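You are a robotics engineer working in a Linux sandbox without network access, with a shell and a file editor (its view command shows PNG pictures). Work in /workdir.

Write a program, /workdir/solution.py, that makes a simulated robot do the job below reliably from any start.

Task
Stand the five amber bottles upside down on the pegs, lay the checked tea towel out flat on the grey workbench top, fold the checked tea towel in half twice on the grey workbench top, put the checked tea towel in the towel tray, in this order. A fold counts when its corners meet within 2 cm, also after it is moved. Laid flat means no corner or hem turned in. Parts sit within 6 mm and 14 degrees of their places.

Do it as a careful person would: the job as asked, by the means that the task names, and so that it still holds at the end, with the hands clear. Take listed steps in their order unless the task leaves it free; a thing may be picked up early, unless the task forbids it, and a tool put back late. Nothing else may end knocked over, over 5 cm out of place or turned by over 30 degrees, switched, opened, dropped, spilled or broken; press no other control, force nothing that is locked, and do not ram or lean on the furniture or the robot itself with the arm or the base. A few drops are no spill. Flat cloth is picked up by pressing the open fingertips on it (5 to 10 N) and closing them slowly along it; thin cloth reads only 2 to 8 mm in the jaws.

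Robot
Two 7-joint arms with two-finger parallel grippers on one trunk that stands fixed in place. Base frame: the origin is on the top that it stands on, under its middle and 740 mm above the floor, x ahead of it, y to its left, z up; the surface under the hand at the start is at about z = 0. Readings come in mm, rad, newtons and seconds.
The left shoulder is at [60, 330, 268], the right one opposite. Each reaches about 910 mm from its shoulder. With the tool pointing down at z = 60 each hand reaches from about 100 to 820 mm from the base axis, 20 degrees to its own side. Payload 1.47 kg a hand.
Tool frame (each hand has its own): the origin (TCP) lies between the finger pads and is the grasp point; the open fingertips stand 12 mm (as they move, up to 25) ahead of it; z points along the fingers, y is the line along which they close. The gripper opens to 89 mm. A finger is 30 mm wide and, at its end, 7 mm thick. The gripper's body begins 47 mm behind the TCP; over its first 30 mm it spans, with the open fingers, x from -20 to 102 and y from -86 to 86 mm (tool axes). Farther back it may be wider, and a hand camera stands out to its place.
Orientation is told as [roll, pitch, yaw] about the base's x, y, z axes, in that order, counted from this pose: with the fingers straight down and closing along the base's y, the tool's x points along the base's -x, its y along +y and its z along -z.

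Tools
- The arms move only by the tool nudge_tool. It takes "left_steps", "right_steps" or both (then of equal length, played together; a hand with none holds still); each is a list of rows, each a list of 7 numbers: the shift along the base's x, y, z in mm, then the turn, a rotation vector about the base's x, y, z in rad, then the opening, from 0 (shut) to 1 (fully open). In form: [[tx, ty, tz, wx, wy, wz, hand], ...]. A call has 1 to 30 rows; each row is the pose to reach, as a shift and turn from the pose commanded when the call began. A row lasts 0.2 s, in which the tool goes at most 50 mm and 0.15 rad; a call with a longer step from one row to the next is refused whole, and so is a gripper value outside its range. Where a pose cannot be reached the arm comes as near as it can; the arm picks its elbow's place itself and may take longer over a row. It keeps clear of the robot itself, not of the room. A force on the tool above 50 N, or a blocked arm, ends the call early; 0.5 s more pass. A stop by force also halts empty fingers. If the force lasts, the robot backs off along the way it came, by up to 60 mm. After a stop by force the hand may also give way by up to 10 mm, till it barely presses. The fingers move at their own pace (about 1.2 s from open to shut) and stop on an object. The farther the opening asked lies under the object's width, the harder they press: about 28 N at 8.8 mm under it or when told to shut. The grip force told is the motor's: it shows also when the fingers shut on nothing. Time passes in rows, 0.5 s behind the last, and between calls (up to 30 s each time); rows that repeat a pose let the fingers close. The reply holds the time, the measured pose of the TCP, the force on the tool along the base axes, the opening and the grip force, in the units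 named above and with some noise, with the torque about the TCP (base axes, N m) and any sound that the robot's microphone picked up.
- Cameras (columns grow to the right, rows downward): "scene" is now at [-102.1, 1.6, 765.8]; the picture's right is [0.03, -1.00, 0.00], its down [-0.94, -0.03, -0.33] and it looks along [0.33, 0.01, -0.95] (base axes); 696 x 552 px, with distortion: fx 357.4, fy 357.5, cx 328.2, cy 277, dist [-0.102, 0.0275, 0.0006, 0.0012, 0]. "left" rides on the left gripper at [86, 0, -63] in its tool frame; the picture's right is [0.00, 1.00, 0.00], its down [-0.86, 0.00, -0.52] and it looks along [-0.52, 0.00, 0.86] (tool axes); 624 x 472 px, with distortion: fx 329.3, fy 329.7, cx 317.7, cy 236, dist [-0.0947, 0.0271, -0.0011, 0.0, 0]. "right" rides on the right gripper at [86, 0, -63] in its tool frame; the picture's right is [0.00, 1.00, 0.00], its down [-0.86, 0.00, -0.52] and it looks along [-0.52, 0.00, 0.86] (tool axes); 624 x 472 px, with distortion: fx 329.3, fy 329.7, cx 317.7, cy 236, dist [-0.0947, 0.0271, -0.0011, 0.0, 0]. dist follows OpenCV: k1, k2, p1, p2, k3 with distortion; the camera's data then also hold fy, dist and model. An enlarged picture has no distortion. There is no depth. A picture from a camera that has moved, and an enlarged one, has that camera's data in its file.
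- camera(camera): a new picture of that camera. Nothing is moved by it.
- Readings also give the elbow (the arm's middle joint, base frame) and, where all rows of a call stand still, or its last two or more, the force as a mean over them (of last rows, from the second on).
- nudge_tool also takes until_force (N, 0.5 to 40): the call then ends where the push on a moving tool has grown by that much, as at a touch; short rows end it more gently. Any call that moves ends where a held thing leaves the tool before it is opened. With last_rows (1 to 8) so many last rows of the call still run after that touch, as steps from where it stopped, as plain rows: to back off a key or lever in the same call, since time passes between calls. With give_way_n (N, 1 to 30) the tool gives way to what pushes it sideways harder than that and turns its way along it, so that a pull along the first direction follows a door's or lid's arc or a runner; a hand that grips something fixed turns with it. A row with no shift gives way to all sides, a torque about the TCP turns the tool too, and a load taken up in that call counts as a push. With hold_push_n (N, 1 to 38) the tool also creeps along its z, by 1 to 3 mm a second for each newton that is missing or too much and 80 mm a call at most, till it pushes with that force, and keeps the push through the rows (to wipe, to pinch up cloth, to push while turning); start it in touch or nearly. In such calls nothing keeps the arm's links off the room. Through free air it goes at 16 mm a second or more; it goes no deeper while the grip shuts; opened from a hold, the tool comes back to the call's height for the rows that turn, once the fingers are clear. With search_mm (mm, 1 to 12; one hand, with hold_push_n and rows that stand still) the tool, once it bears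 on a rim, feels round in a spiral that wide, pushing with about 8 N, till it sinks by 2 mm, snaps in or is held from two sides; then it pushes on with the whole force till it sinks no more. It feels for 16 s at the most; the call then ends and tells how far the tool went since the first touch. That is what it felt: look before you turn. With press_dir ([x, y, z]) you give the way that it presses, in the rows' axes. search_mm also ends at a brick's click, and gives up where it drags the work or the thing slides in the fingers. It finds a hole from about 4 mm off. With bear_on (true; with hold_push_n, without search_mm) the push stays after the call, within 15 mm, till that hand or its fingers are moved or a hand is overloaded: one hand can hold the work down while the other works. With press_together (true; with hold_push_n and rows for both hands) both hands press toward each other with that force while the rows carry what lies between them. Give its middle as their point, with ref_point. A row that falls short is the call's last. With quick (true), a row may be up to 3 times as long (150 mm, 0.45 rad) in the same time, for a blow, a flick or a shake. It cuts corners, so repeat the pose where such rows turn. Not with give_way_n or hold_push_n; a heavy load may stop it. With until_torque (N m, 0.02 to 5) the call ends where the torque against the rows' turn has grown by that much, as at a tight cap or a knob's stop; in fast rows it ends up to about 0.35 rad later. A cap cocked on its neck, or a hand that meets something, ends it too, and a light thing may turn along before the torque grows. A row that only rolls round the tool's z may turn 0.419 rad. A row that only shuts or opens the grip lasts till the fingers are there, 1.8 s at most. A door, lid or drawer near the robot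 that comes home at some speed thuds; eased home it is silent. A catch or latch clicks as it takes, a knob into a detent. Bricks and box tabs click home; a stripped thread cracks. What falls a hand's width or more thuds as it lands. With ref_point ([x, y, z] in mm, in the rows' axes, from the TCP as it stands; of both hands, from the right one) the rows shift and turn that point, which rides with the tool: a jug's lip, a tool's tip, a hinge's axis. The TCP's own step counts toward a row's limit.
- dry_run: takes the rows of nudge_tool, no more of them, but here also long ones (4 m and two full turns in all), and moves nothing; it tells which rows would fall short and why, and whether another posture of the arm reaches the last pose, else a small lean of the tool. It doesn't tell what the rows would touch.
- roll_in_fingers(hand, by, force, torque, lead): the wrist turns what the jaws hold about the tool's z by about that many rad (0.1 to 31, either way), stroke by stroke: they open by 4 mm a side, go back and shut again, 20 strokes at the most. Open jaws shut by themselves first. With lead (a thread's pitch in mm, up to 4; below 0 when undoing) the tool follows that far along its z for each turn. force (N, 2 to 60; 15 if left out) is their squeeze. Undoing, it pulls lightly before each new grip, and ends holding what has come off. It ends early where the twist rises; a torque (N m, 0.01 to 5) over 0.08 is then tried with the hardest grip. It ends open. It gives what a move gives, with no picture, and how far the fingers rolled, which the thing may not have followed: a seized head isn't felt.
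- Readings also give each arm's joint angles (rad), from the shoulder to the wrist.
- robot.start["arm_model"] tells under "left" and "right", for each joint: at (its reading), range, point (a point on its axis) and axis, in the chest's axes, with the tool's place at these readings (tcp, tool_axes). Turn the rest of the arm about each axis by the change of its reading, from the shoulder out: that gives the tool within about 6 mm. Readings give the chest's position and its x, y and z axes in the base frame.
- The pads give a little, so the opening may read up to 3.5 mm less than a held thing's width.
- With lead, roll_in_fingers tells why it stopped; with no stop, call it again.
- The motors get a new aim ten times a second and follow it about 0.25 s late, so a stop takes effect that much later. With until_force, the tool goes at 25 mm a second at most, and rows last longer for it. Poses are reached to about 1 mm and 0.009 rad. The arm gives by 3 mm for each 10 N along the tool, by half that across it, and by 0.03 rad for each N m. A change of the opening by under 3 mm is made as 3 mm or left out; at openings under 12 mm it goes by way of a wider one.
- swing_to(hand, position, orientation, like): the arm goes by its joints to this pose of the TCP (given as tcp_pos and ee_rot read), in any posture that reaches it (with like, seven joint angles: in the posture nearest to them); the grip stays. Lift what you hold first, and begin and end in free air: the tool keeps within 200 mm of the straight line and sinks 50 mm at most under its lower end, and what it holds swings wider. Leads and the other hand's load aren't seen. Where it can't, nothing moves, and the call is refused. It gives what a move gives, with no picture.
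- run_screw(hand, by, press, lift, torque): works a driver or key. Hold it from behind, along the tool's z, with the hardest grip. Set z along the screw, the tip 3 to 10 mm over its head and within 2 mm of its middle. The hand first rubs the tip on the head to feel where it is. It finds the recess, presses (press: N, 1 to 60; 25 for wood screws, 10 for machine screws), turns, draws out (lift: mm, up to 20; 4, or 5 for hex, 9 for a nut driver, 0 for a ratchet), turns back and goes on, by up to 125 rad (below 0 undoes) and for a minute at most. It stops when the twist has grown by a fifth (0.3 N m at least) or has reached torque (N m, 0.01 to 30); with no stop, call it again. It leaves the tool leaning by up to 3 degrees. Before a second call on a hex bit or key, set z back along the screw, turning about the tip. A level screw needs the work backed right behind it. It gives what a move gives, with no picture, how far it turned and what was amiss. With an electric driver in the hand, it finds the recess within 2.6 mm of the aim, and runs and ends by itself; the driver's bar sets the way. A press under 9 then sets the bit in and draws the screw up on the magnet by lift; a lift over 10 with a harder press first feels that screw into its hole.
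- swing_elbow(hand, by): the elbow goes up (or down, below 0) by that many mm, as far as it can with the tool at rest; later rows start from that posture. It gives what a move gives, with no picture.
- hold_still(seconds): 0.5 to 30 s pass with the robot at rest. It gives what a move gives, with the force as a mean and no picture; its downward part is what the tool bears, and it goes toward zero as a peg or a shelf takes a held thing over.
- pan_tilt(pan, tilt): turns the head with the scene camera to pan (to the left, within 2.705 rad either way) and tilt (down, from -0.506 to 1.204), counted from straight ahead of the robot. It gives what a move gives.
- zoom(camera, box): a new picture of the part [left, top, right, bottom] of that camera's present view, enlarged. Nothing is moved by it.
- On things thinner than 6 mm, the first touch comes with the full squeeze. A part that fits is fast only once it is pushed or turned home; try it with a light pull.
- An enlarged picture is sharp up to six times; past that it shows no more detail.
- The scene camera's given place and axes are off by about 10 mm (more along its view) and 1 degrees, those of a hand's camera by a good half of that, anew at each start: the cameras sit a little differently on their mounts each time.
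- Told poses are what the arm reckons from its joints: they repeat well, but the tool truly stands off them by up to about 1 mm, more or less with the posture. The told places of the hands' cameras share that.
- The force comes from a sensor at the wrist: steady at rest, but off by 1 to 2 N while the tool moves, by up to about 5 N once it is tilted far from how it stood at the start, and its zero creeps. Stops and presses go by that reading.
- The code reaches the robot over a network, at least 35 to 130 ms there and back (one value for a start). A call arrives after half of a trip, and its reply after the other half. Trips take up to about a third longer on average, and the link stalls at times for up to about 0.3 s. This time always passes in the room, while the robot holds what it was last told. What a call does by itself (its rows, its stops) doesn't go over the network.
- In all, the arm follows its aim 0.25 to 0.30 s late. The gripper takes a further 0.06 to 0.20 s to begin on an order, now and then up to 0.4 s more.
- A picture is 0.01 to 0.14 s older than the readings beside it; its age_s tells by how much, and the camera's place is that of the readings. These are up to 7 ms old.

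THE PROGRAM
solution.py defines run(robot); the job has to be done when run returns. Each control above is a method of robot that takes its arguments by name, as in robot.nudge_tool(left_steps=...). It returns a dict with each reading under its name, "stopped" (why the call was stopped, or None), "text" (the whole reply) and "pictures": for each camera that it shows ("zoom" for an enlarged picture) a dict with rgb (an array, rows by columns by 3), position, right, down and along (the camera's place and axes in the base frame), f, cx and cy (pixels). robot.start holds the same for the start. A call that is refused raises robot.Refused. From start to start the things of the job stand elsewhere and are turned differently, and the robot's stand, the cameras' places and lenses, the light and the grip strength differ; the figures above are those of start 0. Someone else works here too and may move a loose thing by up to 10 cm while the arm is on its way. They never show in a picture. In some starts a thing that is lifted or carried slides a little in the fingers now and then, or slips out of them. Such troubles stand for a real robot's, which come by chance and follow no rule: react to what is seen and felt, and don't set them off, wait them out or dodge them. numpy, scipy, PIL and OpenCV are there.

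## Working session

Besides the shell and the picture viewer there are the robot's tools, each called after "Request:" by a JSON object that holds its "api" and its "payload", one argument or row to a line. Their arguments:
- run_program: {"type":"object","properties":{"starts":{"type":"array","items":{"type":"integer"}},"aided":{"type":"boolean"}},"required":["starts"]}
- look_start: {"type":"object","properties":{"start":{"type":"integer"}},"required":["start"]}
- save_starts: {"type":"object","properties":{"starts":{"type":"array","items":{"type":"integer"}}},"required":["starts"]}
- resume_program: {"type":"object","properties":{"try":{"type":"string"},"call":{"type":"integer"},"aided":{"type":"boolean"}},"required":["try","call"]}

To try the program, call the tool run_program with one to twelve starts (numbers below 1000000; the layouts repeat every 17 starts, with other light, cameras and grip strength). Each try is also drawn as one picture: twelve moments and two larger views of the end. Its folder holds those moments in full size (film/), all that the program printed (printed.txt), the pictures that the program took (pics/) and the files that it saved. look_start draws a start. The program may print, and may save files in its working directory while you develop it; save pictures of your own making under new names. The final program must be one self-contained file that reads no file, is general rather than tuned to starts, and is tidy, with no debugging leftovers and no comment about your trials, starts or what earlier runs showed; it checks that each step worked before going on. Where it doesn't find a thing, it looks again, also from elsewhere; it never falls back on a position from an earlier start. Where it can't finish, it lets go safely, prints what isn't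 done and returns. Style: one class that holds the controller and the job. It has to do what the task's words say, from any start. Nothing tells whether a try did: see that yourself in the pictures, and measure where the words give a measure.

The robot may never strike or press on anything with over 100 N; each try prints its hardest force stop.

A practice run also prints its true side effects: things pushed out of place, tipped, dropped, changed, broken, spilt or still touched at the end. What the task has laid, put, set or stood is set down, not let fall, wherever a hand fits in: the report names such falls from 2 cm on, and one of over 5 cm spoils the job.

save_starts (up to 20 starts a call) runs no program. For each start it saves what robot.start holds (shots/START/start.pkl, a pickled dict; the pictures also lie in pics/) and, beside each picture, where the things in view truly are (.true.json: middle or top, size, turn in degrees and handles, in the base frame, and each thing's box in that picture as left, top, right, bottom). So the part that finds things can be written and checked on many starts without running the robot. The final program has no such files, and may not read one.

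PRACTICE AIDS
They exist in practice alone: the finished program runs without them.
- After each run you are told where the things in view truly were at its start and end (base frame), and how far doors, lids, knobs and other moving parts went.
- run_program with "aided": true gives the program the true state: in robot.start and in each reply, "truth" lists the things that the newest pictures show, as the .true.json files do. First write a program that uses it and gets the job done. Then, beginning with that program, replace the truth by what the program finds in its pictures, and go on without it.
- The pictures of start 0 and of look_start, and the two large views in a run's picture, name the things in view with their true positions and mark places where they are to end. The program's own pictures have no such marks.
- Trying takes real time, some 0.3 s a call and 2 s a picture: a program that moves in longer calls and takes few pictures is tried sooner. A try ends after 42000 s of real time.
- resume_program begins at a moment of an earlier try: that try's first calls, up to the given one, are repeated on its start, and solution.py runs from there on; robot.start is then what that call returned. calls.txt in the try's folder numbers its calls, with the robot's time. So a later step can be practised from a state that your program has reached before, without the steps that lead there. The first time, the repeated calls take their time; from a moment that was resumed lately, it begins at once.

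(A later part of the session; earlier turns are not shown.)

```bash
cd /workdir; cat src/d_bottles.py
```

```text
    # ------------------------------------------------------------ finding the rack and the bottles

    def free_pegs(self):
        return [peg for peg in range(5) if peg not in self.filled]

    def standing(self):
        return [bottle_on_peg(self.rack, peg) for peg in self.filled]

    def hidden(self, eye, points):
        """Which of the points lie behind a standing bottle."""
        sight = eye + np.linspace(0.3, 1, 40)[:, None, None] * (points - eye)
        gaps = [segment_distance(sight, foot + 10 * axis, foot + 60 * axis).min(0) for foot, axis in self.standing()]
        return np.min(gaps + [np.full(len(points), np.inf)], 0) < BOTTLE_RADIUS + 3

    def peg_errors(self, view, rack, pegs, outline=True):
        """How far (mm) the pegs' outlines or middle lines lie off the green in a view, as a function of the rack's
        pose and the camera's error; only the points count that the given pose puts in sight."""
        distance = signed_distance(peg_mask(view["rgb"]))
        depths = 0.0 if outline else np.repeat([0.5, 2, 3, 3, 3, 3], len(pegs))

        def points(rack):
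            tips, frame = rack_frame(rack)
            if outline:
                return np.vstack([peg_outline(view["place"], tips[peg], frame[:, 2]) for peg in pegs])
            return np.vstack([tips[pegs] - s * frame[:, 2] for s in (1, 4, 20, 36, 52, PEG_LENGTH)])
        seen = in_picture(view, project(view, points(rack)), 6) & ~self.hidden(view["place"], points(rack))
        scale = (points(rack) - view["place"]) @ view["axes"][:, 2] / view["focus"][0]
        return lambda rack, error=np.zeros(6): (sample(distance, project(corrected(view, error), points(rack))) * scale + depths)[seen]

    def fit_rack(self, views, start):
        rack = start
        for outline, widths in ((False, (8, 3)), (True, (1.5, 0.6))):
            errors = [self.peg_errors(view, rack, self.free_pegs(), outline) for view in views]
            rack = robust_fit(lambda r: np.concatenate([e(r) for e in errors] + [(r - start) / [30, 30, 10, 0.05, 0.1, 0.1]]),
                              rack, RACK_STEPS, widths)
        return rack

    def shift_rack(self, view, peg):
        """The rack's pose as a close view of this peg and the free ones beside it shows it, or None."""
        rack, pegs = self.rack, [other for other in self.free_pegs() if abs(other - peg) <= 1]
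        doubt = np.array([4.0, 4.0, 0.8])
        for outline, widths in ((False, (3,)), (True, (1.0, 0.4))):
            errors = self.peg_errors(view, rack, pegs, outline)
            rack = np.r_[robust_fit(lambda tip: np.r_[errors(np.r_[tip, rack[3:]]), (tip - self.rack[:3]) @ view["axes"] / doubt],
                                    rack[:3], [0.5] * 3, widths), rack[3:]]
        self.log("close", rack - self.rack, self.peg_match(view, rack, [peg]))  # DEV
        return rack if self.peg_match(view, rack, [peg]) > 0.55 and norm(rack - self.rack) < 7 else None

    def peg_match(self, view, rack, pegs):
        """The share of these pegs' outline that the view confirms."""
        errors = self.peg_errors(view, rack, pegs)(rack)
        return np.sum(np.abs(errors) < 1.6) / max(6, len(errors))

    def search_rack(self, views, centre):
        """The rack pose near a place that best explains the free pegs and the bottles on the others."""
        yaws = np.arange(0, PI, 0.06) if self.rack is None else self.rack[3] + np.arange(-0.7, 0.71, 0.05)
        height = 90.0 if self.rack is None else self.rack[2]
        grid = np.stack(np.meshgrid(*[c + np.arange(-96, 97, 6.0) for c in centre[:2]], yaws), -1).reshape(-1, 3)
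        cost = np.zeros(len(grid))
        for view in views:
            distances = [signed_distance(mask(view["rgb"])) for mask in (peg_mask, dark_mask)]
            for peg in range(5):
                xy = grid[:, :2] + (peg - 2) * PEG_PITCH * toward(grid[:, 2]).T
                for below in (8, 45):
                    pixels = project(view, np.c_[xy, np.full(len(grid), height - below)])
                    distance = np.clip(sample(distances[peg in self.filled], pixels), 0, 25)
                    cost += np.where(in_picture(view, pixels), distance, 12)
        x, y, yaw = grid[cost.argmin()]
        return np.array([x, y, height, yaw, 0.0, 0.0])

    def seen_pegs(self, view):
        """Rough places of the peg-like green spots in a view."""
        places = []
        for pixels in blobs(peg_mask(view["rgb"]), 8):
            place = on_plane(view, pixels.mean(0), 65)
            if 25 < len(pixels) * (norm(place - view["place"]) / view["focus"][0]) ** 2 < 700 and 120 < place[0] < 650:
                places.append(place)
        return np.array(places).reshape(-1, 3)

    def survey_rack(self, hand, centre, calibrate=False):
        """Looks at the rack from three sides and finds its pose; returns the views, or None where it isn't there."""
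        azimuth = heading(centre[:2] - BASE[hand])
        place = np.r_[centre[:2] + 15 * toward(azimuth), 255]
        self.swing(hand, self.over(hand, place, azimuth + PI - 1.2))
        views = [self.look_from(hand, place, azimuth + PI + twist) for twist in (-1.2, 0, 1.2)]
        if calibrate:
            views = self.calibrate(hand, views)
        pegs = self.free_pegs()
        if not pegs:
            return views
        for search in (False, True)[self.rack is None:]:
            rack = self.fit_rack(views, self.search_rack(views, centre) if search else self.rack)
            match = sorted(self.peg_match(view, rack, pegs) for view in views)
            self.log("rack", search, rack, match)  # DEV
            if match[1] > 0.55:
                break
        else:
            return None
        if calibrate:
            fingers, errors = self.finger_errors(views), [self.peg_errors(view, rack, pegs) for view in views]
            both = robust_fit(lambda x: np.concatenate([fingers(x[:6])] + [1.3 * e(x[6:], x[:6]) for e in errors]),
                              np.r_[np.zeros(6), rack], CAMERA_STEPS + RACK_STEPS, (0.8,))
            self.camera_error[hand] += both[:6]
            views, rack = [corrected(view, both[:6]) for view in views], both[6:]
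            self.log("cal", self.camera_error[hand], rack)  # DEV
        self.rack = rack
        return views

    def find_rack(self, hand):
        """Looks where the rack was, then where the head sees pegs, then over the arm's half of the bench."""
        first = self.rack is None
        views = None if first else self.survey_rack(hand, (self.rack[:3] + rack_frame(self.rack)[0][self.free_pegs() or [2]].mean(0)) / 2)
        for y in (None, 0, 130, -130):
            if not views:
                spots = self.seen_pegs(self.look("scene") if y is None else self.look_from(hand, [400, BASE[hand][1] + y, 330], PI))
                views = len(spots) and self.survey_rack(hand, np.median(spots, 0), first)
        if not views:
            raise RuntimeError("the pegs were not found")
        self.filled = [peg for peg in self.filled if sum(self.bare(view, peg) for view in views) < 2]
        self.log("filled", self.filled)  # DEV

    def fit_bottle(self, view, pixels):
        """The foot and axis of a lying bottle that fills these pixels, or None."""
        points = on_plane(view, pixels, 27)
        spread = points - points.mean(0)
        axis = np.linalg.svd(spread, full_matrices=False)[2][0]
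        axis *= np.sign(np.sum((spread @ axis) ** 3))
        if not (75 < np.ptp(spread @ axis) < 135 and np.ptp(spread @ np.cross(UP, axis)) < 62):
            return None
        mask = np.zeros(view["rgb"].shape[:2], bool)
        mask[tuple(pixels.astype(int).T[::-1])] = True
        distance = signed_distance(mask)
        level = BOTTLE_RADIUS + BOARD_HEIGHT * (wood_mask(view["rgb"], usual_grey(view["rgb"]))[(distance > 3) & (distance < 14)].mean() > 0.15)

        def errors(x):
            outline = bottle_outline(view["place"], np.r_[x[:2], level], np.r_[toward(x[2]), 0])
            return np.r_[sample(distance, project(view, outline)) - x[3], x[3]]
        x = robust_fit(errors, np.r_[(points.mean(0) - 39 * axis)[:2], heading(axis), 0], [1, 1, 0.01, 0.3])
        self.log("bottle", x, level, np.percentile(np.abs(errors(x)), 70))  # DEV
        if np.percentile(np.abs(errors(x)), 70) > 2.0 or abs(x[3]) > 3:
            return None
        return np.r_[x[:2], level], np.r_[toward(x[2]), 0]

    def seen_bottles(self, view):
        mask = morph(bottle_mask(view["rgb"]), cv2.MORPH_OPEN, 2)
        fits = [self.fit_bottle(view, pixels) for pixels in blobs(mask, 700) if in_picture(view, pixels, 2).all()
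                and all(norm(np.cross(foot + 35 * axis - view["place"], rays(view, pixels.mean(0)))) > 28 for foot, axis in self.standing())]
        return [fit for fit in fits if fit]

    def note_bottles(self, seen):
        self.bottles = [old for old in self.bottles
                        if all(norm(old[0] + 46 * old[1] - foot - 46 * axis) > 30 for foot, axis in seen)] + seen

    def find_bottles(self, hand):
        """Looks over the places where the head sees amber, then round the rack, till all lying bottles are known."""
        scene = self.look("scene")
        amber = np.argwhere(morph(bottle_mask(scene["rgb"]), cv2.MORPH_OPEN, 3))[:, ::-1]
        spots = on_plane(scene, amber, 27) if len(amber) else np.zeros((0, 3))
        near = norm(spots - self.rack[:3]) < 340
        for foot, _ in self.standing():
            near &= norm(np.cross(foot - 30 * UP - scene["place"], unit(spots - scene["place"]))) > 50
        centre = np.median(spots[near], 0)[:2] if near.sum() > 40 else self.rack[:2] + [160, 0]
        self.bottles = []
        for shift in ((0, 0), (60, -90), (60, 90), (-90, 120), (-90, -120), (130, 0)):
            self.note_bottles(self.seen_bottles(self.look_from(hand, [*(centre + shift), 250], PI)))
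            if len(self.bottles) >= len(self.free_pegs()):
                return
        if not self.bottles:
            raise RuntimeError("no lying bottle was found")

    # ------------------------------------------------------------ standing the bottles on the pegs

    def plan_bottle(self, hand, bottle, peg, others):
        """The room, grasp tilt and way of approach that leave most room for this bottle and peg."""
        tips, frame = rack_frame(self.rack)
        stood = [(foot, axis) for foot, axis in others if axis[2] < -0.5]
        choices = []
        for tilt in np.radians([14, 18, 22, 26, 31, 36]):
            place, axes = grasp_pose(*bottle, tilt)
            room = min(clearance(place, axes, ASTRIDE, self.rack, stood) + 5, 16,
                       *[self.reach_margin(hand, place + up * UP, axes) + 12 for up in (0, 75)])
            held = (axes.T @ (bottle[0] - place), axes.T @ bottle[1])
            inward = heading(BASE[hand] - tips[peg, :2])
            for swerve in np.radians(np.arange(-90, 91, 12)):
                pose = peg_pose(held, tips[peg], frame[:, 2], inward + swerve)
                least = min(room, clearance(*pose, ASTRIDE, self.rack, others))
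                choices.append((least - 3 * abs(swerve) - 6 * abs(tilt - 0.5), least, tilt, inward + swerve, pose))
        for _, least, tilt, approach, pose in sorted(choices, key=lambda choice: -choice[0])[:40]:
            if self.reach_margin(hand, *pose) > -10:
                return least, tilt, approach
        return -99.0, 0.4, PI

    def plan_order(self, hand):
        """Pairs of bottle and peg, each taken from the end of its row that leaves most room."""
        row = sorted(self.bottles, key=lambda bottle: bottle[0][1])
        orders = []
        for bottles in (row, row[::-1]):
            for pegs in (self.free_pegs(), self.free_pegs()[::-1]):
                stood, rooms = self.standing(), []
                for i, (bottle, peg) in enumerate(zip(bottles, pegs)):
                    rooms.append(self.plan_bottle(hand, bottle, peg, bottles[i + 1:] + stood)[0])
                    stood.append(bottle_on_peg(self.rack, peg))
                orders.append((min(rooms) + 0.3 * np.mean(rooms), list(zip(bottles, pegs))))
                self.log("order", pegs, np.round(rooms))  # DEV
        return max(orders, key=lambda order: order[0])[1]

    def straddle(self, hand, bottle, others, place, axes):
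        """Lowers the fingers astride a lying bottle; their thin ends first ease it away from a close neighbour."""
        across = np.cross(UP, bottle[1])
        beside = [(foot - bottle[0]) @ across for foot, _ in others if norm(foot - bottle[0]) < 75]
        shift = np.clip(sum(-np.sign(b) * max(0.0, 54 - abs(b)) for b in beside), -6, 6)
        above, goal = place + np.clip(shift, -1.8, 1.8) * across, place + shift * across
        self.go(**{hand: [(above + 45 * UP, axes, ASTRIDE)]})
        self.raise_elbow(hand)
        for _ in range(2):
            if self.attempt(5, options=dict(until_force=7), **{hand: [(p, axes, None) for p in (above + 8 * UP, goal + 8 * UP, goal)]}):
                return True
            self.go(**{hand: [self.raised(hand, 1)]})
            if self.place(hand)[2] < goal[2] + 5 + BOTTLE_RADIUS + BOARD_HEIGHT - bottle[0][2]:
                return True
            above, goal = place, place + 0.5 * shift * across
            self.go(rest=2, **{hand: [(above + 14 * UP, axes, ASTRIDE - 3.5)]})
        return False

    def pick_bottle(self, hand, bottle, peg):
        """Returns how the bottle lies in the hand and the way to its peg, or None where it wasn't picked up."""
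        def nearest(bottles):
            return min(bottles, key=lambda other: norm(other[0] - bottle[0]))

        def others():
            return [other for other in self.bottles if other is not bottle] + self.standing()

        bottle = nearest(self.bottles)
        place, axes = grasp_pose(*bottle, self.plan_bottle(hand, bottle, peg, others())[1])
        self.swing(hand, self.over(hand, [*place[:2], 240], heading(bottle[1]) + PI))
        seen = self.attempt(rest=1, **{hand: [(place + 75 * UP, axes, 50)]}) and self.seen_bottles(self.look(hand))
        if not seen or norm(nearest(seen)[0] - bottle[0]) > 25:
            return None
        self.note_bottles(seen)
        bottle = nearest(seen)
        room, tilt, approach = self.plan_bottle(hand, bottle, peg, others())
        self.log("plan", peg, room, np.degrees([tilt, approach]))  # DEV
        if room < -4:
            return None
        if not self.straddle(hand, bottle, others(), *grasp_pose(*bottle, tilt)):
            return None
        self.grip(hand, 0)
        if not 30 < self.gap(hand) < 40:
            self.grip(hand, ASTRIDE)
            return None
        place, axes = self.pose(hand)
        foot = axes.T @ (bottle[0] - place) * [1, 0, 1]
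        self.raise_elbow(hand)
        self.bottles = [other for other in self.bottles if other is not bottle]
        return (foot, unit(axes.T @ bottle[1] * [1, 0, 1])), approach

    def fit_held(self, view, held):
        """How the bottle lies in the hand; it may have slid or turned since it was grasped."""
        distance = signed_distance(bottle_mask(view["rgb"]))

        def lie(x):
            """Moved along and across its axis in the jaws, turned about their middle, and a little askew."""
            axis = turn([0, x[2], 0]) @ held[1]
            foot = held[0] + 18 * (held[1] - axis) + x[0] * held[1] + x[1] * np.cross([0, 1, 0], held[1])
            return foot * [1, 0, 1] + [0, x[3], 0], unit(axis * [1, 0, 1] + [0, x[4] * axis[0], 0])

        def errors(x):
            foot, axis = lie(x)
            points = bottle_outline(view["place"], view["tcp"] + view["mount"] @ foot, view["mount"] @ axis, True)
            return sample(distance, project(view, points)) - 0.35

        def refined(guess):
            return robust_fit(lambda x: np.r_[errors(x), x / [4, 2.5, 0.03, 0.6, 0.015]], guess, [1, 1, 0.01, 1, 0.01], (3, 1))

        def cost(x):
            return np.minimum(np.abs(errors(x)), 12).mean() + 0.05 * norm(np.array(x[:3]) * [1, 1, 60])

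        guesses = [(a, b, c, 0.3, 0) for a in range(-9, 19, 3) for b in range(-8, 9, 4) for c in np.arange(-0.4, 0.41, 0.05)]
        x = min(refined(np.zeros(5)), refined(min(guesses, key=cost)), key=cost)
        self.log("held", x, np.mean(np.abs(errors(x)) < 2.5))  # DEV
        if np.mean(np.abs(errors(x)) < 2.5) < 0.6:
            return held
        x[1] -= np.clip(0.6 * x[1], -1.5, 1.5)  # the bottle's distance from the camera is the least certain
        return lie(x)

    def over_peg(self, held, peg, approach, height, beyond=0.0):
        """The pose that holds the bottle's mouth so high over the peg's tip, and so far beyond it."""
        tips, frame = rack_frame(self.rack)
        place, axes = peg_pose(held, tips[peg], frame[:, 2], approach)
        return place + (PEG_LENGTH + height) * frame[:, 2] + beyond * np.r_[toward(approach), 0], axes, None

    def thread_bottle(self, hand, grasped, peg, approach):
        """Lowers the held bottle over the peg, feeling for it where the rim touches; tells whether it is seated."""
        def lower(height, step, force):
            return self.attempt(step, options=dict(until_force=force), **{hand: [self.over_peg(held, peg, approach, height, beyond)]})

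        if not self.attempt(rest=1, **{hand: [self.over_peg(grasped, peg, approach, 75)]}):
            return False
        held = self.fit_held(self.look(hand), grasped)
        for beyond in (0, 3.5, -3.5, 7, -7):
            if not self.attempt(5, 1, dict(until_force=6), **{hand: [self.over_peg(held, peg, approach, 10)]}):
                return False
            view = self.look(hand)
            rack = self.shift_rack(view, peg)
            if rack is None or self.gap(hand) < 28:
                return False
            self.rack, held = rack, self.fit_held(view, grasped)
            lower(5, 10, 6)
            if lower(-16, 2.5, 4):
                if lower(7 - PEG_LENGTH, 5, 9):
                    lower(0.5 - PEG_LENGTH, 1.5, 4)
                if norm(self.place(hand) - self.over_peg(held, peg, approach, -PEG_LENGTH)[0]) < 17:
                    return True
            self.go(15, **{hand: [self.over_peg(held, peg, approach, 10, beyond)]})
        return False

    def bare(self, view, peg):
        """Whether the view shows this peg without a bottle on it."""
        tips, frame = rack_frame(self.rack)
        pixels = project(view, tips[peg] - np.outer(np.arange(3, 45, 5), frame[:, 2]))
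        return np.mean(sample(signed_distance(peg_mask(view["rgb"])), pixels) < 4) > 0.5

    def rise(self, hand, width=None):
        """Straight up, and then upright, to a height over the standing bottles."""
        first = self.raised(hand, np.clip(240 - self.place(hand)[2], 0, 75))
        return self.attempt(25, **{hand: [first, self.over(hand, [*first[0][:2], 250], yaw_and_lean(self.pose(hand)[1])[0], width)]})

    def lay_back(self, hand, grasp):
        """Lays the held bottle down again where it was picked up."""
        place, axes = grasp
        self.attempt(30, **{hand: [self.over(hand, [*place[:2], 250], yaw_and_lean(axes)[0]), (place + 45 * UP, axes, None)]})
        self.attempt(4, options=dict(until_force=5), **{hand: [(place, axes, None)]})
        self.grip(hand, ASTRIDE)
        self.rise(hand)

    def stand_bottle(self, hand, bottle, peg):
        """One bottle from where it lies onto its peg; tells whether that worked."""
        picked = self.pick_bottle(hand, bottle, peg)
        grasp = self.pose(hand)
        risen = self.rise(hand)
        if not picked or self.gap(hand) < 28:
            return False
        seated = risen and self.thread_bottle(hand, picked[0], peg, picked[1])
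        if seated:
            self.grip(hand, ASTRIDE)
            self.filled.append(peg)
        up = rack_frame(self.rack)[1][:, 2]
        self.attempt(20, **{hand: [(self.place(hand) + np.clip(240 - self.place(hand)[2], 0, 120) * up, None, None)]})
        if not seated and self.gap(hand) > 28:
            self.lay_back(hand, grasp)
        self.grip(hand, OPEN)
        self.find_rack(hand)
        return peg in self.filled

    def stand_bottles(self):
        spots = self.seen_pegs(self.view("scene", self.robot.start["pictures"]["scene"]))
        hand = "left" if len(spots) and np.median(spots[:, 1]) > 0 else "right"
        self.swing(OTHER[hand], self.over(OTHER[hand], [440, BASE[OTHER[hand]][1], 320], PI))
        self.swing(hand, self.over(hand, [480, BASE[hand][1] + 60 * SIDE[hand], 300], PI))
        self.find_rack(hand)
        for _ in range(8):
            self.find_bottles(hand)
            for bottle, peg in self.plan_order(hand):
                if not self.stand_bottle(hand, bottle, peg):
                    break
            if not self.free_pegs():
                return
            self.grip(hand, OPEN)
        raise RuntimeError("%d bottles are not on their pegs" % len(self.free_pegs()))
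```

```bash
cd /workdir; cat src/e_bench.py src/f_cloth.py
```

```text
    # ------------------------------------------------------------ the bench and the tray

    def park(self, hands=HANDS):
        """Takes the hands out of the head's view of the lane."""
        for hand in sorted(hands, key=lambda hand: -SIDE[hand] * (self.place(hand)[1] - self.lane)):
            pose = self.over(hand, [470, self.lane + SIDE[hand] * 290, 320], PI - SIDE[hand] * 1.2)
            if self.place(hand)[2] < 195:
                self.attempt(**{hand: [self.raised(hand, 205 - self.place(hand)[2])]})
            if norm(self.place(hand) - pose[0]) > 10:
                self.swing(hand, pose)

    def find_tray(self):
        """Updates the tray's place and angle; tells whether it was seen."""
        rough = fit_tray(self.look("scene"), self.grey) if self.tray is None else self.tray
        if rough is None:
            return False
        view = self.zoom([[*(rough[:2] + 260 * np.array([x, y])), 0] for x in (-1, 1) for y in (-1, 1)])
        tray = fit_tray(view, self.grey, rough)
        self.log("tray", None if tray is None else tray * [1, 1, 57.3])  # DEV
        if tray is not None:
            self.tray = tray
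        return tray is not None

    def move_tray(self, goal):
        """Slides the tray by its far wall to this place and angle."""
        def at_wall(tray, z, width=None):
            return np.r_[tray[:2] + (TRAY_SIZE[0] / 2 - 2) * toward(tray[2]), z], tool_axes(tray[2] + SIDE[hand] * PI / 2), width

        hand = "left"
        for _ in range(3):
            self.swing(hand, self.over(hand, at_wall(self.tray, 220)[0], SIDE[hand] * PI / 2))
            self.go(rest=1, **{hand: [at_wall(self.tray, 62, 32)]})
            if self.attempt(6, options=dict(until_force=6), **{hand: [at_wall(self.tray, 36)]}):
                self.grip(hand, 0)
                if self.holds(hand):
                    self.attempt(6, 1, dict(until_force=15), **{hand: [at_wall(goal, 36)]})
                self.grip(hand, 26)
            self.park()
            if self.find_tray() and norm((self.tray - goal) * [1, 1, 150]) < 12:
                return

    def survey_bench(self):
        """Finds the far edge, the tray and a free lane for the towel; the tray makes way where the lane is too narrow."""
        for shift in (0, 120, -240):
            self.lane += shift
            self.park()
            self.head = self.look("scene")
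            self.grey = usual_grey(plan_view(self.head)[300:1100, 280:500])
            if self.find_tray():
                break
        else:
            raise RuntimeError("the tray was not found")
        self.tray_home = self.tray
        view = self.zoom([[x, self.tray[1] + y, 0] for x in (60, 600) for y in (-650, -100)])
        self.edge = bench_edge(plan_view(view), self.grey)
        things = [pixels + PLAN_ORIGIN for pixels in blobs(morph(wood_mask(plan_view(view, BOARD_HEIGHT), self.grey), cv2.MORPH_OPEN, 2), 1500)]
        things = np.vstack(things + [rack_block(self.rack)[:, :2]])
        right = things[(things[:, 0] < self.edge - 4) & (things[:, 1] < self.tray[1]), 1].max(initial=BASE["right"][1] + BASE_RADIUS)
        left = right + TOWEL_WIDTH + 44
        if tray_rim(self.tray)[0][:, 1].min() < left - 8:
            self.move_tray(np.array([self.tray[0], max(self.tray[1], left + TRAY_SIZE[1] / 2), 0.0]))
        self.bounds = right, tray_rim(self.tray)[0][:, 1].min()
        self.lane = (right + min(self.bounds[1], BASE["left"][1] - BASE_RADIUS)) / 2
        self.log("bench", self.edge, self.bounds, self.lane)  # DEV

    # ------------------------------------------------------------ finding the towel

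    def see_towel(self, middle=None, reach=235, z=1.0):
        """The towel as the head sees it round this y, by default in the lane; None where it isn't there."""
        middle = self.lane if middle is None else middle
        view = self.zoom([[x, middle + y, 0] for x in (40, 590) for y in (-reach, reach)])
        plan = plan_view(view, z)
        white = [rack_block(self.rack)] + [np.c_[base + BASE_RADIUS * toward(np.arange(0, 6.3, 0.3)).T, np.full(21, 8)] for base in BASE.values()]
        for points in white:
            shade = on_plane(view, project(view, points), z)[:, :2] - PLAN_ORIGIN
            cv2.fillConvexPoly(plan, cv2.convexHull(shade.astype(np.int32)), (0, 0, 0))
        towel = towel_view(plan, self.grey, self.edge)
        self.note(towel)  # DEV
        return towel

    def find_towel(self, middle=None, z=1.0):
        """Looks for the towel with the hands out of the way: where it should be, then over the whole bench."""
        self.park()
        middle = self.lane if middle is None else middle
        towel = self.see_towel(middle, z=z)
        if towel and np.abs(towel["outline"][:, 1] - middle).max() < 228:
            return towel
        for shift in (0, 250, -250):
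            for hand in HANDS[:2 * bool(shift)]:
                self.swing(hand, self.over(hand, [430, SIDE[hand] * 330 + shift, 380], PI))
            towel = self.see_towel(50, 650, z)
            if towel:
                return self.see_towel(towel["outline"][:, 1].mean(), 300, z) or towel
        raise RuntimeError("the towel was not found")

    def room_to_pinch(self, place, yaw, width):
        """The least gap between a pinching hand and the rack, the bottles, the tray's walls and the bench's edge."""
        tips = place + np.array([side * (width / 2 + 4) * toward(yaw + PI / 2) + along * toward(yaw) for side in (1, -1) for along in (-12, 12)])
        walls = np.abs((np.abs((tips - self.tray[:2]) @ np.c_[toward(self.tray[2]), toward(self.tray[2] + PI / 2)]) - TRAY_SIZE / 2).max(1) + 2)
        return min(clearance(np.r_[place, finger_lead(width)], tool_axes(yaw), width, self.rack, self.standing(), False),
                   walls.min() - 6, self.edge - place[0] - 10)

    def pinch_choices(self, hand, tip, inward, depth, width, swivels):
        """Ways (cost, place, yaw, opening) to pinch so deep inside a tip, closing along inward turned by a swivel."""
        place = tip + depth * toward(inward)
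        choices = []
        for swivel in swivels:
            for yaw in (inward + swivel + PI / 2, inward + swivel - PI / 2):
                axes = tool_axes(yaw)
                room = min(self.room_to_pinch(place, yaw, width), self.reach_margin(hand, np.r_[place, 25], axes) + 12)
                if room > 4:
                    choices.append((abs(swivel - swivels[0]) + 0.3 * abs(wrap(yaw - SIDE[hand] * 1.1)), place, yaw, width))
        return choices

    def loose_corner(self, hand, tried):
        """A pinch at the likeliest corner of the lying towel, else in its middle."""
        towel = self.find_towel()
        middle = np.array(np.unravel_index(towel["distance"].argmin(), towel["distance"].shape))[::-1] + PLAN_ORIGIN
        return [(doubt + cost + norm(tip - BASE[hand]) / 200, *grasp) for doubt, tip, inward in outline_corners(towel) + [(6, middle, 0.0)]
                for cost, *grasp in self.pinch_choices(hand, tip, inward, 38, 70, (0, 0.5, -0.5, 0.9, -0.9))]

    def trailing_corner(self, hand, tried):
        """A pinch at the end of the towel that the other hand has dragged last."""
        towel, holder = self.see_towel(), self.place(OTHER[hand])[:2]
        lying = towel["outline"][towel["outline"][:, 0] < self.edge - 50] if towel else []
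        if len(lying) < 30 or norm(lying - holder).max() < 185:
            return []
        tip = lying[norm(lying - holder).argmax()]
        inward = unit(towel["outline"][norm(towel["outline"] - tip) < 50].mean(0) - tip) + unit(holder - tip)
        return self.pinch_choices(hand, tip, heading(inward), *((38, 70) if tried else (26, 54)), (0, 0.4, -0.4))

    def flap_corner(self, hand, tried):
        """A pinch at the corner that shares a short side with the one in the other hand."""
        towel, holder = self.see_towel(), self.place(OTHER[hand])[:2]
        return [(doubt + cost + norm(tip - holder) / 60, *grasp) for doubt, tip, inward in (outline_corners(towel) if towel else [])
                if doubt < 3 and tip[0] < holder[0] - 70 and 135 < norm(tip - holder) < 290
                for cost, *grasp in self.pinch_choices(hand, tip, inward, 42, 54, (PI / 2, PI / 4, 3 * PI / 4))]

    # ------------------------------------------------------------ handling cloth

    def abreast(self, middle, span, yaws, angle=0.0, tucks=0.0):
        """Poses for both hands on either side of a place, on a line along y turned by angle."""
        across = np.r_[toward(angle + PI / 2), 0] * span / 2
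        return {hand: self.over(hand, middle + SIDE[hand] * across, yaw + angle, tuck=tuck)
                for hand, yaw, tuck in zip(HANDS, yaws, np.broadcast_to(tucks, 2))}

    def together(self, poses, step=25, rest=0):
        self.go(step, rest, **{hand: [pose[hand] for pose in poses] for hand in HANDS})

    def holds(self, *hands):
        return all(1.0 < self.gap(hand) < 20 and self.width[hand] == 0 for hand in hands)

    def pinch(self, **grasps):
        """Presses the open fingertips on the cloth at (place, yaw, opening) and closes them along it."""
        self.go(rest=1, **{hand: [self.over(hand, [*place, 160], yaw, width), (np.r_[place, finger_lead(width) + 22], tool_axes(yaw), None)]
                           for hand, (place, yaw, width) in grasps.items()})
        self.attempt(9, options=dict(until_force=5), **{hand: [(np.r_[place, finger_lead(width) + 4], None, None)]
                                                        for hand, (place, yaw, width) in grasps.items()})
        shares = [1, 1, 1, 1, 2 / 3, 1 / 3, 0, 0]
        self.rows(dict(hold_push_n=7), **{hand: [[0] * 6 + [share * grasp[2]] for share in shares] for hand, grasp in grasps.items()})
        return self.holds(*grasps)

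    def pinch_corner(self, hand, find):
        """Makes the best pinch that find offers and lifts it a little; looks and tries again where it slips."""
        tried = []
        for _ in range(3):
            choices = find(hand, tried)
            if not choices:
                return False
            _, place, yaw, width = min(choices, key=lambda choice: choice[0] + sum(norm(choice[1] - old) < 15 for old in tried))
            self.log("pinch", hand, place, yaw, width)  # DEV
            tried.append(place)
            self.swing(hand, self.over(hand, [*place, 220], yaw))
            if self.pinch(**{hand: (place, yaw, width)}) and self.attempt(25, **{hand: [self.raised(hand, 50)]}) and self.holds(hand):
                return True
            self.let_go([hand], 60)
            self.park([hand])
        return False

    def let_go(self, hands, width):
        self.rows(**{hand: [[0, 0, up, 0, 0, 0, width] for up in (0, 0, 10, 35, 75)] for hand in hands})

    def put_down(self):
        """Draws whatever the hands still hold of the towel onto the lane and lets go of it there."""
        hands = [hand for hand in HANDS if self.holds(hand)]
        for hand in HANDS:
            if hand not in hands:
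                self.let_go([hand], 50)
                self.park([hand])
        if hands:
            middle = np.mean([self.place(hand) for hand in hands], 0)
            way = [[*middle[:2], max(middle[2], 220)], [430, self.lane, 260], [300, self.lane, 70]]
            self.attempt(30, **{hand: [(self.place(hand) + place - middle, None, None) for place in way] for hand in hands})
            self.let_go(hands, 50)

    def stretch(self, most):
        """Draws the hands apart till the cloth between them is taut; returns their distance."""
        across = self.place("left") - self.place("right")
        shifts = 6 * np.arange(1, np.clip((most - norm(across)) / 12 + 1, 2, 30))
        self.rows(dict(until_force=3), **{hand: [[*(SIDE[hand] * shift * unit(across)), 0, 0, 0, 0] for shift in shifts] for hand in HANDS})
        if not self.holds(*HANDS):
            raise RuntimeError("the towel slipped out")
        return norm(self.place("left") - self.place("right"))

    def hem_poses(self, places, tilts, width, angle=0.0, under=0):
        """Both hands closing along x with their fingertips at these places, tilted back toward the robot.

        With under = 1 the places are those of the outer fingers' tips."""
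        poses = {}
        for hand, tilt in zip(HANDS, np.broadcast_to(tilts, 2)):
            yaw, splay = self.stance[hand]
            frame = turn(UP * angle) @ turn([0, tilt, 0])
            axes = frame @ turn([-SIDE[hand] * splay, 0, 0]) @ tool_axes(yaw)
            back = finger_lead(width) * axes[:, 2] - 15 * np.sin(splay) * frame[:, 2] + under * width / 2 * frame[:, 0]
            poses[hand] = (places[hand] - back, axes, width)
        return poses

    def hem_way(self, way, width=0, under=0):
        """Poses along a way of (x or both hands' x, z, tilt), each hand at its own y."""
        return [self.hem_poses({hand: np.array([own, self.sides[hand], z]) for hand, own in zip(HANDS, np.broadcast_to(x, 2))}, tilt, width, 0.0, under)
                for x, z, tilt in way]

    def slide(self, places, shifts):
        """Presses the fingertips lightly on the cloth at these places and moves it by the shifts."""
        for hand in HANDS:
            self.swing(hand, self.hem_poses({hand: np.r_[places[hand] + [0, SIDE[hand] * 70], 200] for hand in HANDS}, 0, 16)[hand])
        self.together([self.hem_poses({hand: np.r_[places[hand], z] for hand in HANDS}, 0, 16) for z in (90, 9)], 35, 1)
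        count = int(max(norm(shift) for shift in shifts.values()) / 8) + 2
        shares = np.r_[np.zeros(7), np.linspace(0, 1, min(count, 21))[1:], 1]
        self.rows(dict(hold_push_n=2, press_dir=[0, 0, -1]),
                  **{hand: [[*(share * shifts[hand]), 0, 0, 0, 0, 16] for share in shares] for hand in HANDS})
        self.together([{hand: self.raised(hand, 90) for hand in HANDS}], 30)

    def push_out(self, towel, middle, span, overhang, aside=0.0):
        """Slides the towel till its far edge overhangs the bench, for hands so far apart about this y, and by aside."""
        sides = {hand: middle + SIDE[hand] * span / 2 for hand in HANDS}
        hems = {hand: rim(towel, y, 1) for hand, y in sides.items()}
        inside = np.clip(list(sides.values()), self.bounds[0] + 20, self.bounds[1] - 24)
        self.slide({hand: np.array([min(hems[hand], self.edge) - 55, y]) for hand, y in zip(HANDS, inside)},
                   {hand: np.array([self.edge + overhang - hems[hand], aside]) for hand in HANDS})
        self.sides = {hand: y + aside for hand, y in sides.items()}

    def take_hem(self):
        """Scoops up the edge of the cloth that overhangs the bench and grips it by its faces."""
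        edge = self.edge
        self.together(self.hem_way([(edge + 22, 120, 0.3), (edge + 38, 30, 0.6)], 80, 1), 35, 1)
        self.peek("above")  # DEV
        self.together(self.hem_way([(edge + x, z, 0.6) for x, z in ((38, -26), (8, -25), (4, -9), (0, 5))], 80, 1), 15, 1)
        self.together([self.hem_way([(edge, 5, 0.6)], width, 1)[0] for width in (64, 48, 36, 24, 12, 0, 0)], 15, 1)
        if not self.holds(*HANDS):
            self.drop_hem([20, 0, 30])
            raise RuntimeError("the towel's edge was missed")
        self.together(self.hem_way([(edge - 6, 30, 0.5)]), 15)
        before = {hand: self.place(hand)[1] for hand in HANDS}
        self.rows(dict(until_force=2), **{hand: [[0, SIDE[hand] * shift, 0, 0, 0, 0, 0] for shift in (2, 4, 6)] for hand in HANDS})
        self.sides = {hand: self.sides[hand] + self.place(hand)[1] - before[hand] - SIDE[hand] for hand in HANDS}
        self.peek("gripped")  # DEV

    def shift_sides(self, shift):
        self.sides = {hand: y + shift for hand, y in self.sides.items()}

    def drop_hem(self, away=None):
        """Opens the jaws a little and draws the fingers off the cloth, by default along themselves."""
        ways = {hand: -45 * self.pose(hand)[1][:, 2] if away is None else np.array(away) for hand in HANDS}
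        steps = ((0, 0), (0, 0), (0, 0), (0.3, 0), (0.6, 0), (1, 0), (1, 35), (1, 70))
        self.rows(**{hand: [[*(share * way + up * UP), 0, 0, 0, 22] for share, up in steps] for hand, way in ways.items()})

    # ------------------------------------------------------------ spreading the towel

    def take_trailing(self, hand):
        """The other hand trails the towel over the lane, and this one takes the corner that is dragged last."""
        holder, side = OTHER[hand], SIDE[hand]
        self.park([hand])
        for lower in (0, 0, 130, 240):
            way = [self.over(holder, [x, self.lane + side * y, z], -0.9 * side)
                   for x, y, z in ((235, 110, 560 - lower), (280, 80, 505 - lower), (575, -150, 280 - 0.8 * lower))]
            self.go(rest=5, **{holder: [self.raised(holder, max(0, 220 - self.place(holder)[2])), way[0]]})
            self.go(35, **{holder: way[1:]})
            if self.pinch_corner(hand, self.trailing_corner):
                return
        raise RuntimeError("no trailing corner was caught")

    def take_diagonal(self, towel):
        """Takes trailing corners, hand after hand, till the hands hold two opposite ones; returns their distance."""
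        hand = "right" if towel["outline"][:, 1].mean() < self.lane + 200 else "left"
        if not self.pinch_corner(hand, self.loose_corner):
            raise RuntimeError("the towel could not be picked up")
        for _ in range(5):
            self.take_trailing(OTHER[hand])
            span = np.clip(norm(self.place("left") - self.place("right")), 230, 380)
            self.together([{hand: self.raised(hand, 50) for hand in HANDS}, self.abreast([420, self.lane, 400], span, (0.4, -0.4))], 40)
            span = self.stretch(560)
            self.log("diagonal", span)  # DEV
            if span > 0.8 * TOWEL_LENGTH:
                return span
            self.let_go([hand], 54)
            hand = OTHER[hand]
        raise RuntimeError("no two opposite corners were caught")

    def take_short_side(self, span):
        """Lays the towel down, held by its diagonal, and changes the left hand to the corner next to the right one."""
        way = ((400, 350), (215, 275), (330, 215), (475, 95))
        for _ in range(3):
            self.together([self.abreast([x, self.lane + 105, z], span - 22, (0.4, -0.4)) for x, z in way], 35)
            if self.flap_corner("left", []):
                break
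        self.let_go(["left"], 54)
        self.go(left=[self.raised("left", 100)])
        if not (self.pinch_corner("left", self.flap_corner) and self.holds("right")):
            raise RuntimeError("the corner beside the held one was not caught")

    def spread(self, towel):
        """Hangs the towel from the corners of a short side and draws it in over the bench's far edge."""
        self.take_short_side(self.take_diagonal(towel))
        yaws = (0.45, -0.45)
        self.together([{hand: self.raised(hand, 110) for hand in HANDS}, self.abreast([540, self.lane, 440], 196, yaws)], 35)
        span = self.stretch(300) - 8
        self.log("short", span)  # DEV
        end = min(self.lane, 185 - span / 2)
        way = ((570, self.lane, 330, 0), (400, self.lane, 170, 0.2), (300, self.lane, 125, 0.3), (200, end, 85, 0.2), (150, end, 50, 0.1))
        self.together([self.abreast(place, span, yaws, tucks=tuck) for *place, tuck in way], 30)
        self.let_go(HANDS, 60)
        self.together([self.abreast([330, self.lane, 230], 300, (0.6, -0.6))], 45)

    def spread_again(self, towel):
        """Takes the towel by the faces of its far hem and draws it in once more, which leaves no corner creased."""
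        corners = fit_sheet(towel)[0]
        middle, self.stance = corners[1:3, 1].mean(), WIDE
        self.push_out(towel, middle, max(246, corners[2, 1] - corners[1, 1] - 52), 16, self.lane - middle)
        self.take_hem()
        self.together(self.hem_way([(480, 200, 0.1), (470, 400, -0.25), (545, 445, -0.45), (590, 420, -0.5)]), 35, 4)
        self.peek("hang")  # DEV
        end = self.edge - TOWEL_LENGTH + 8
        self.together(self.hem_way([(590, 330, -0.4), (400, 160, 0.1), (300, 105, 0.3), (200, 62, 0.55), (end, 32, 0.7)]), 30, 1)
        self.peek("drawn")  # DEV
        self.drop_hem([-8, 0, 40])
        self.together([self.abreast([330, self.lane, 230], 300, (PI / 2, -PI / 2))], 45)

    # ------------------------------------------------------------ folding and stowing it

    def fold_way(self):
        """Along y, from the free ends to the crease of the first fold; it suits the arms' reach."""
        return -1 if self.lane > 0 else 1

    def fold_across(self, towel):
        """Lifts the spread towel by the middles of its long sides, turns it a quarter and lays it down doubled."""
        corners = fit_sheet(towel)[0]
        sides = np.array([corners[2:].mean(0), corners[:2].mean(0)])
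        angle, span = heading(sides[0] - sides[1]) - PI / 2, norm(sides[0] - sides[1]) - 44
        middle = sides.mean(0) + 7 * toward(angle)
        way, yaws, hang = self.fold_way(), (PI / 2, -PI / 2), TOWEL_LENGTH / 2 + 37
        for hand, yaw in zip(HANDS, yaws):
            self.swing(hand, self.over(hand, [400, self.lane + SIDE[hand] * 170, 260], yaw))
        if not self.pinch(**{hand: (pose[0][:2], angle + yaw, 46) for yaw, (hand, pose) in zip(yaws, self.abreast([*middle, 0], span, yaws, angle).items())}):
            self.let_go(HANDS, 50)
            raise RuntimeError("the towel's sides were missed")

        def turned(share, y, z):
            return self.abreast([self.edge - 14 - TOWEL_WIDTH / 2, self.lane + way * y, z], span, yaws, -way * share * PI / 2,
                                share * np.array([0.05, 0.12])[::-way])
        self.together([self.abreast([*middle, 150], span, yaws, angle), turned(0, 0, hang)], 30)
        self.together([turned(share, -125 * share ** 2, hang) for share in (0.25, 0.5, 0.75, 1)], 40, 2)
        self.peek("turned")  # DEV
        self.together([turned(1, y, z) for y, z in ((-123, hang - 24), (-85, hang - 50), (10, 120), (95, 36))])
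        self.let_go(HANDS, 56)
        far, near = HANDS[::way]
        self.go(**{far: [self.raised(far, 60), self.over(far, [500, self.lane + way * 170, 270], way * PI / 2)],
                   near: [self.raised(near, 60), self.over(near, [330, self.lane - way * 140, 250], -way * PI / 2)]})

    def push_folded(self, towel, overhang):
        """Pushes the folded towel out for both hands; returns its corners as they lie then."""
        corners, self.stance = fit_sheet(towel)[0], NARROW
        self.push_out(towel, corners[1:3, 1].mean() + 3 * self.fold_way(), 162, overhang)
        return corners

    def fold_along(self, towel):
        """Takes the doubled towel by its far side and turns that over onto the near side."""
        corners = self.push_folded(towel, 16)
        free = (1 - self.fold_way()) // 2
        hand = HANDS[1 - free]
        inset = corners[1 + free, 1] - self.sides[hand]
        self.take_hem()

        def aim():
            """Lines the hands up with the near side as it lies now; returns the x at which they end."""
            lower = self.see_towel()
            if lower is None:
                raise RuntimeError("the towel is out of sight")
            near = np.array([rim(lower, self.sides[hand], -1) for hand in HANDS])
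            rise = lower["outline"][np.abs(lower["outline"][:, 0] - near[1 - free] - 25) < 10, 1]
            self.log("aim", near, (rise.max() if free else rise.min()) - inset - self.sides[hand])  # DEV
            self.shift_sides(np.clip((rise.max() if free else rise.min()) - inset - self.sides[hand], -25, 25))
            return near + 17
        self.together(self.hem_way([(self.edge + 2, 100, 0.3), (self.edge + 22, 140, 0.1)]), 20, 1)
        x = aim()
        self.together(self.hem_way([(x + 120, 138, -0.05), (x + 55, 88, -0.15), (x + 12, 32, -0.25), (x, 16, -0.25)]), 18, 1)
        self.peek("over")  # DEV
        self.drop_hem()

    def stow(self, towel):
        """Takes the folded towel by its spine and lays it down in the tray."""
        self.find_tray()
        middle = self.push_folded(towel, 21)[:, 1].mean()
        self.take_hem()
        self.together(self.hem_way([(self.edge - 28, 90, 0.4), (self.edge - 73, 185, 0.2)]), 25)

        def over_tray(along, z):
            centre, angle = self.tray[:2], self.tray[2]
            places = {hand: np.r_[centre + along * toward(angle) + (self.sides[hand] - middle) * toward(angle + PI / 2), z] for hand in HANDS}
            return self.hem_poses(places, (np.interp(places["left"][0], [210, 300, 380], [0.65, 0.4, 0.3]), 0.15), 0, angle)
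        self.together([over_tray(-75, 185)], 30, 3)
        self.peek("hang3")  # DEV
        self.together([over_tray(*step) for step in ((-75, 140), (-40, 108), (60, 35), (90, 20))], 18, 1)
        self.peek("down")  # DEV
        self.drop_hem()
        self.go(right=[self.over("right", [430, self.tray[1] - 220, 250], -PI / 2)], left=[self.over("left", [420, self.tray[1] + 180, 250], -PI / 2)])
```

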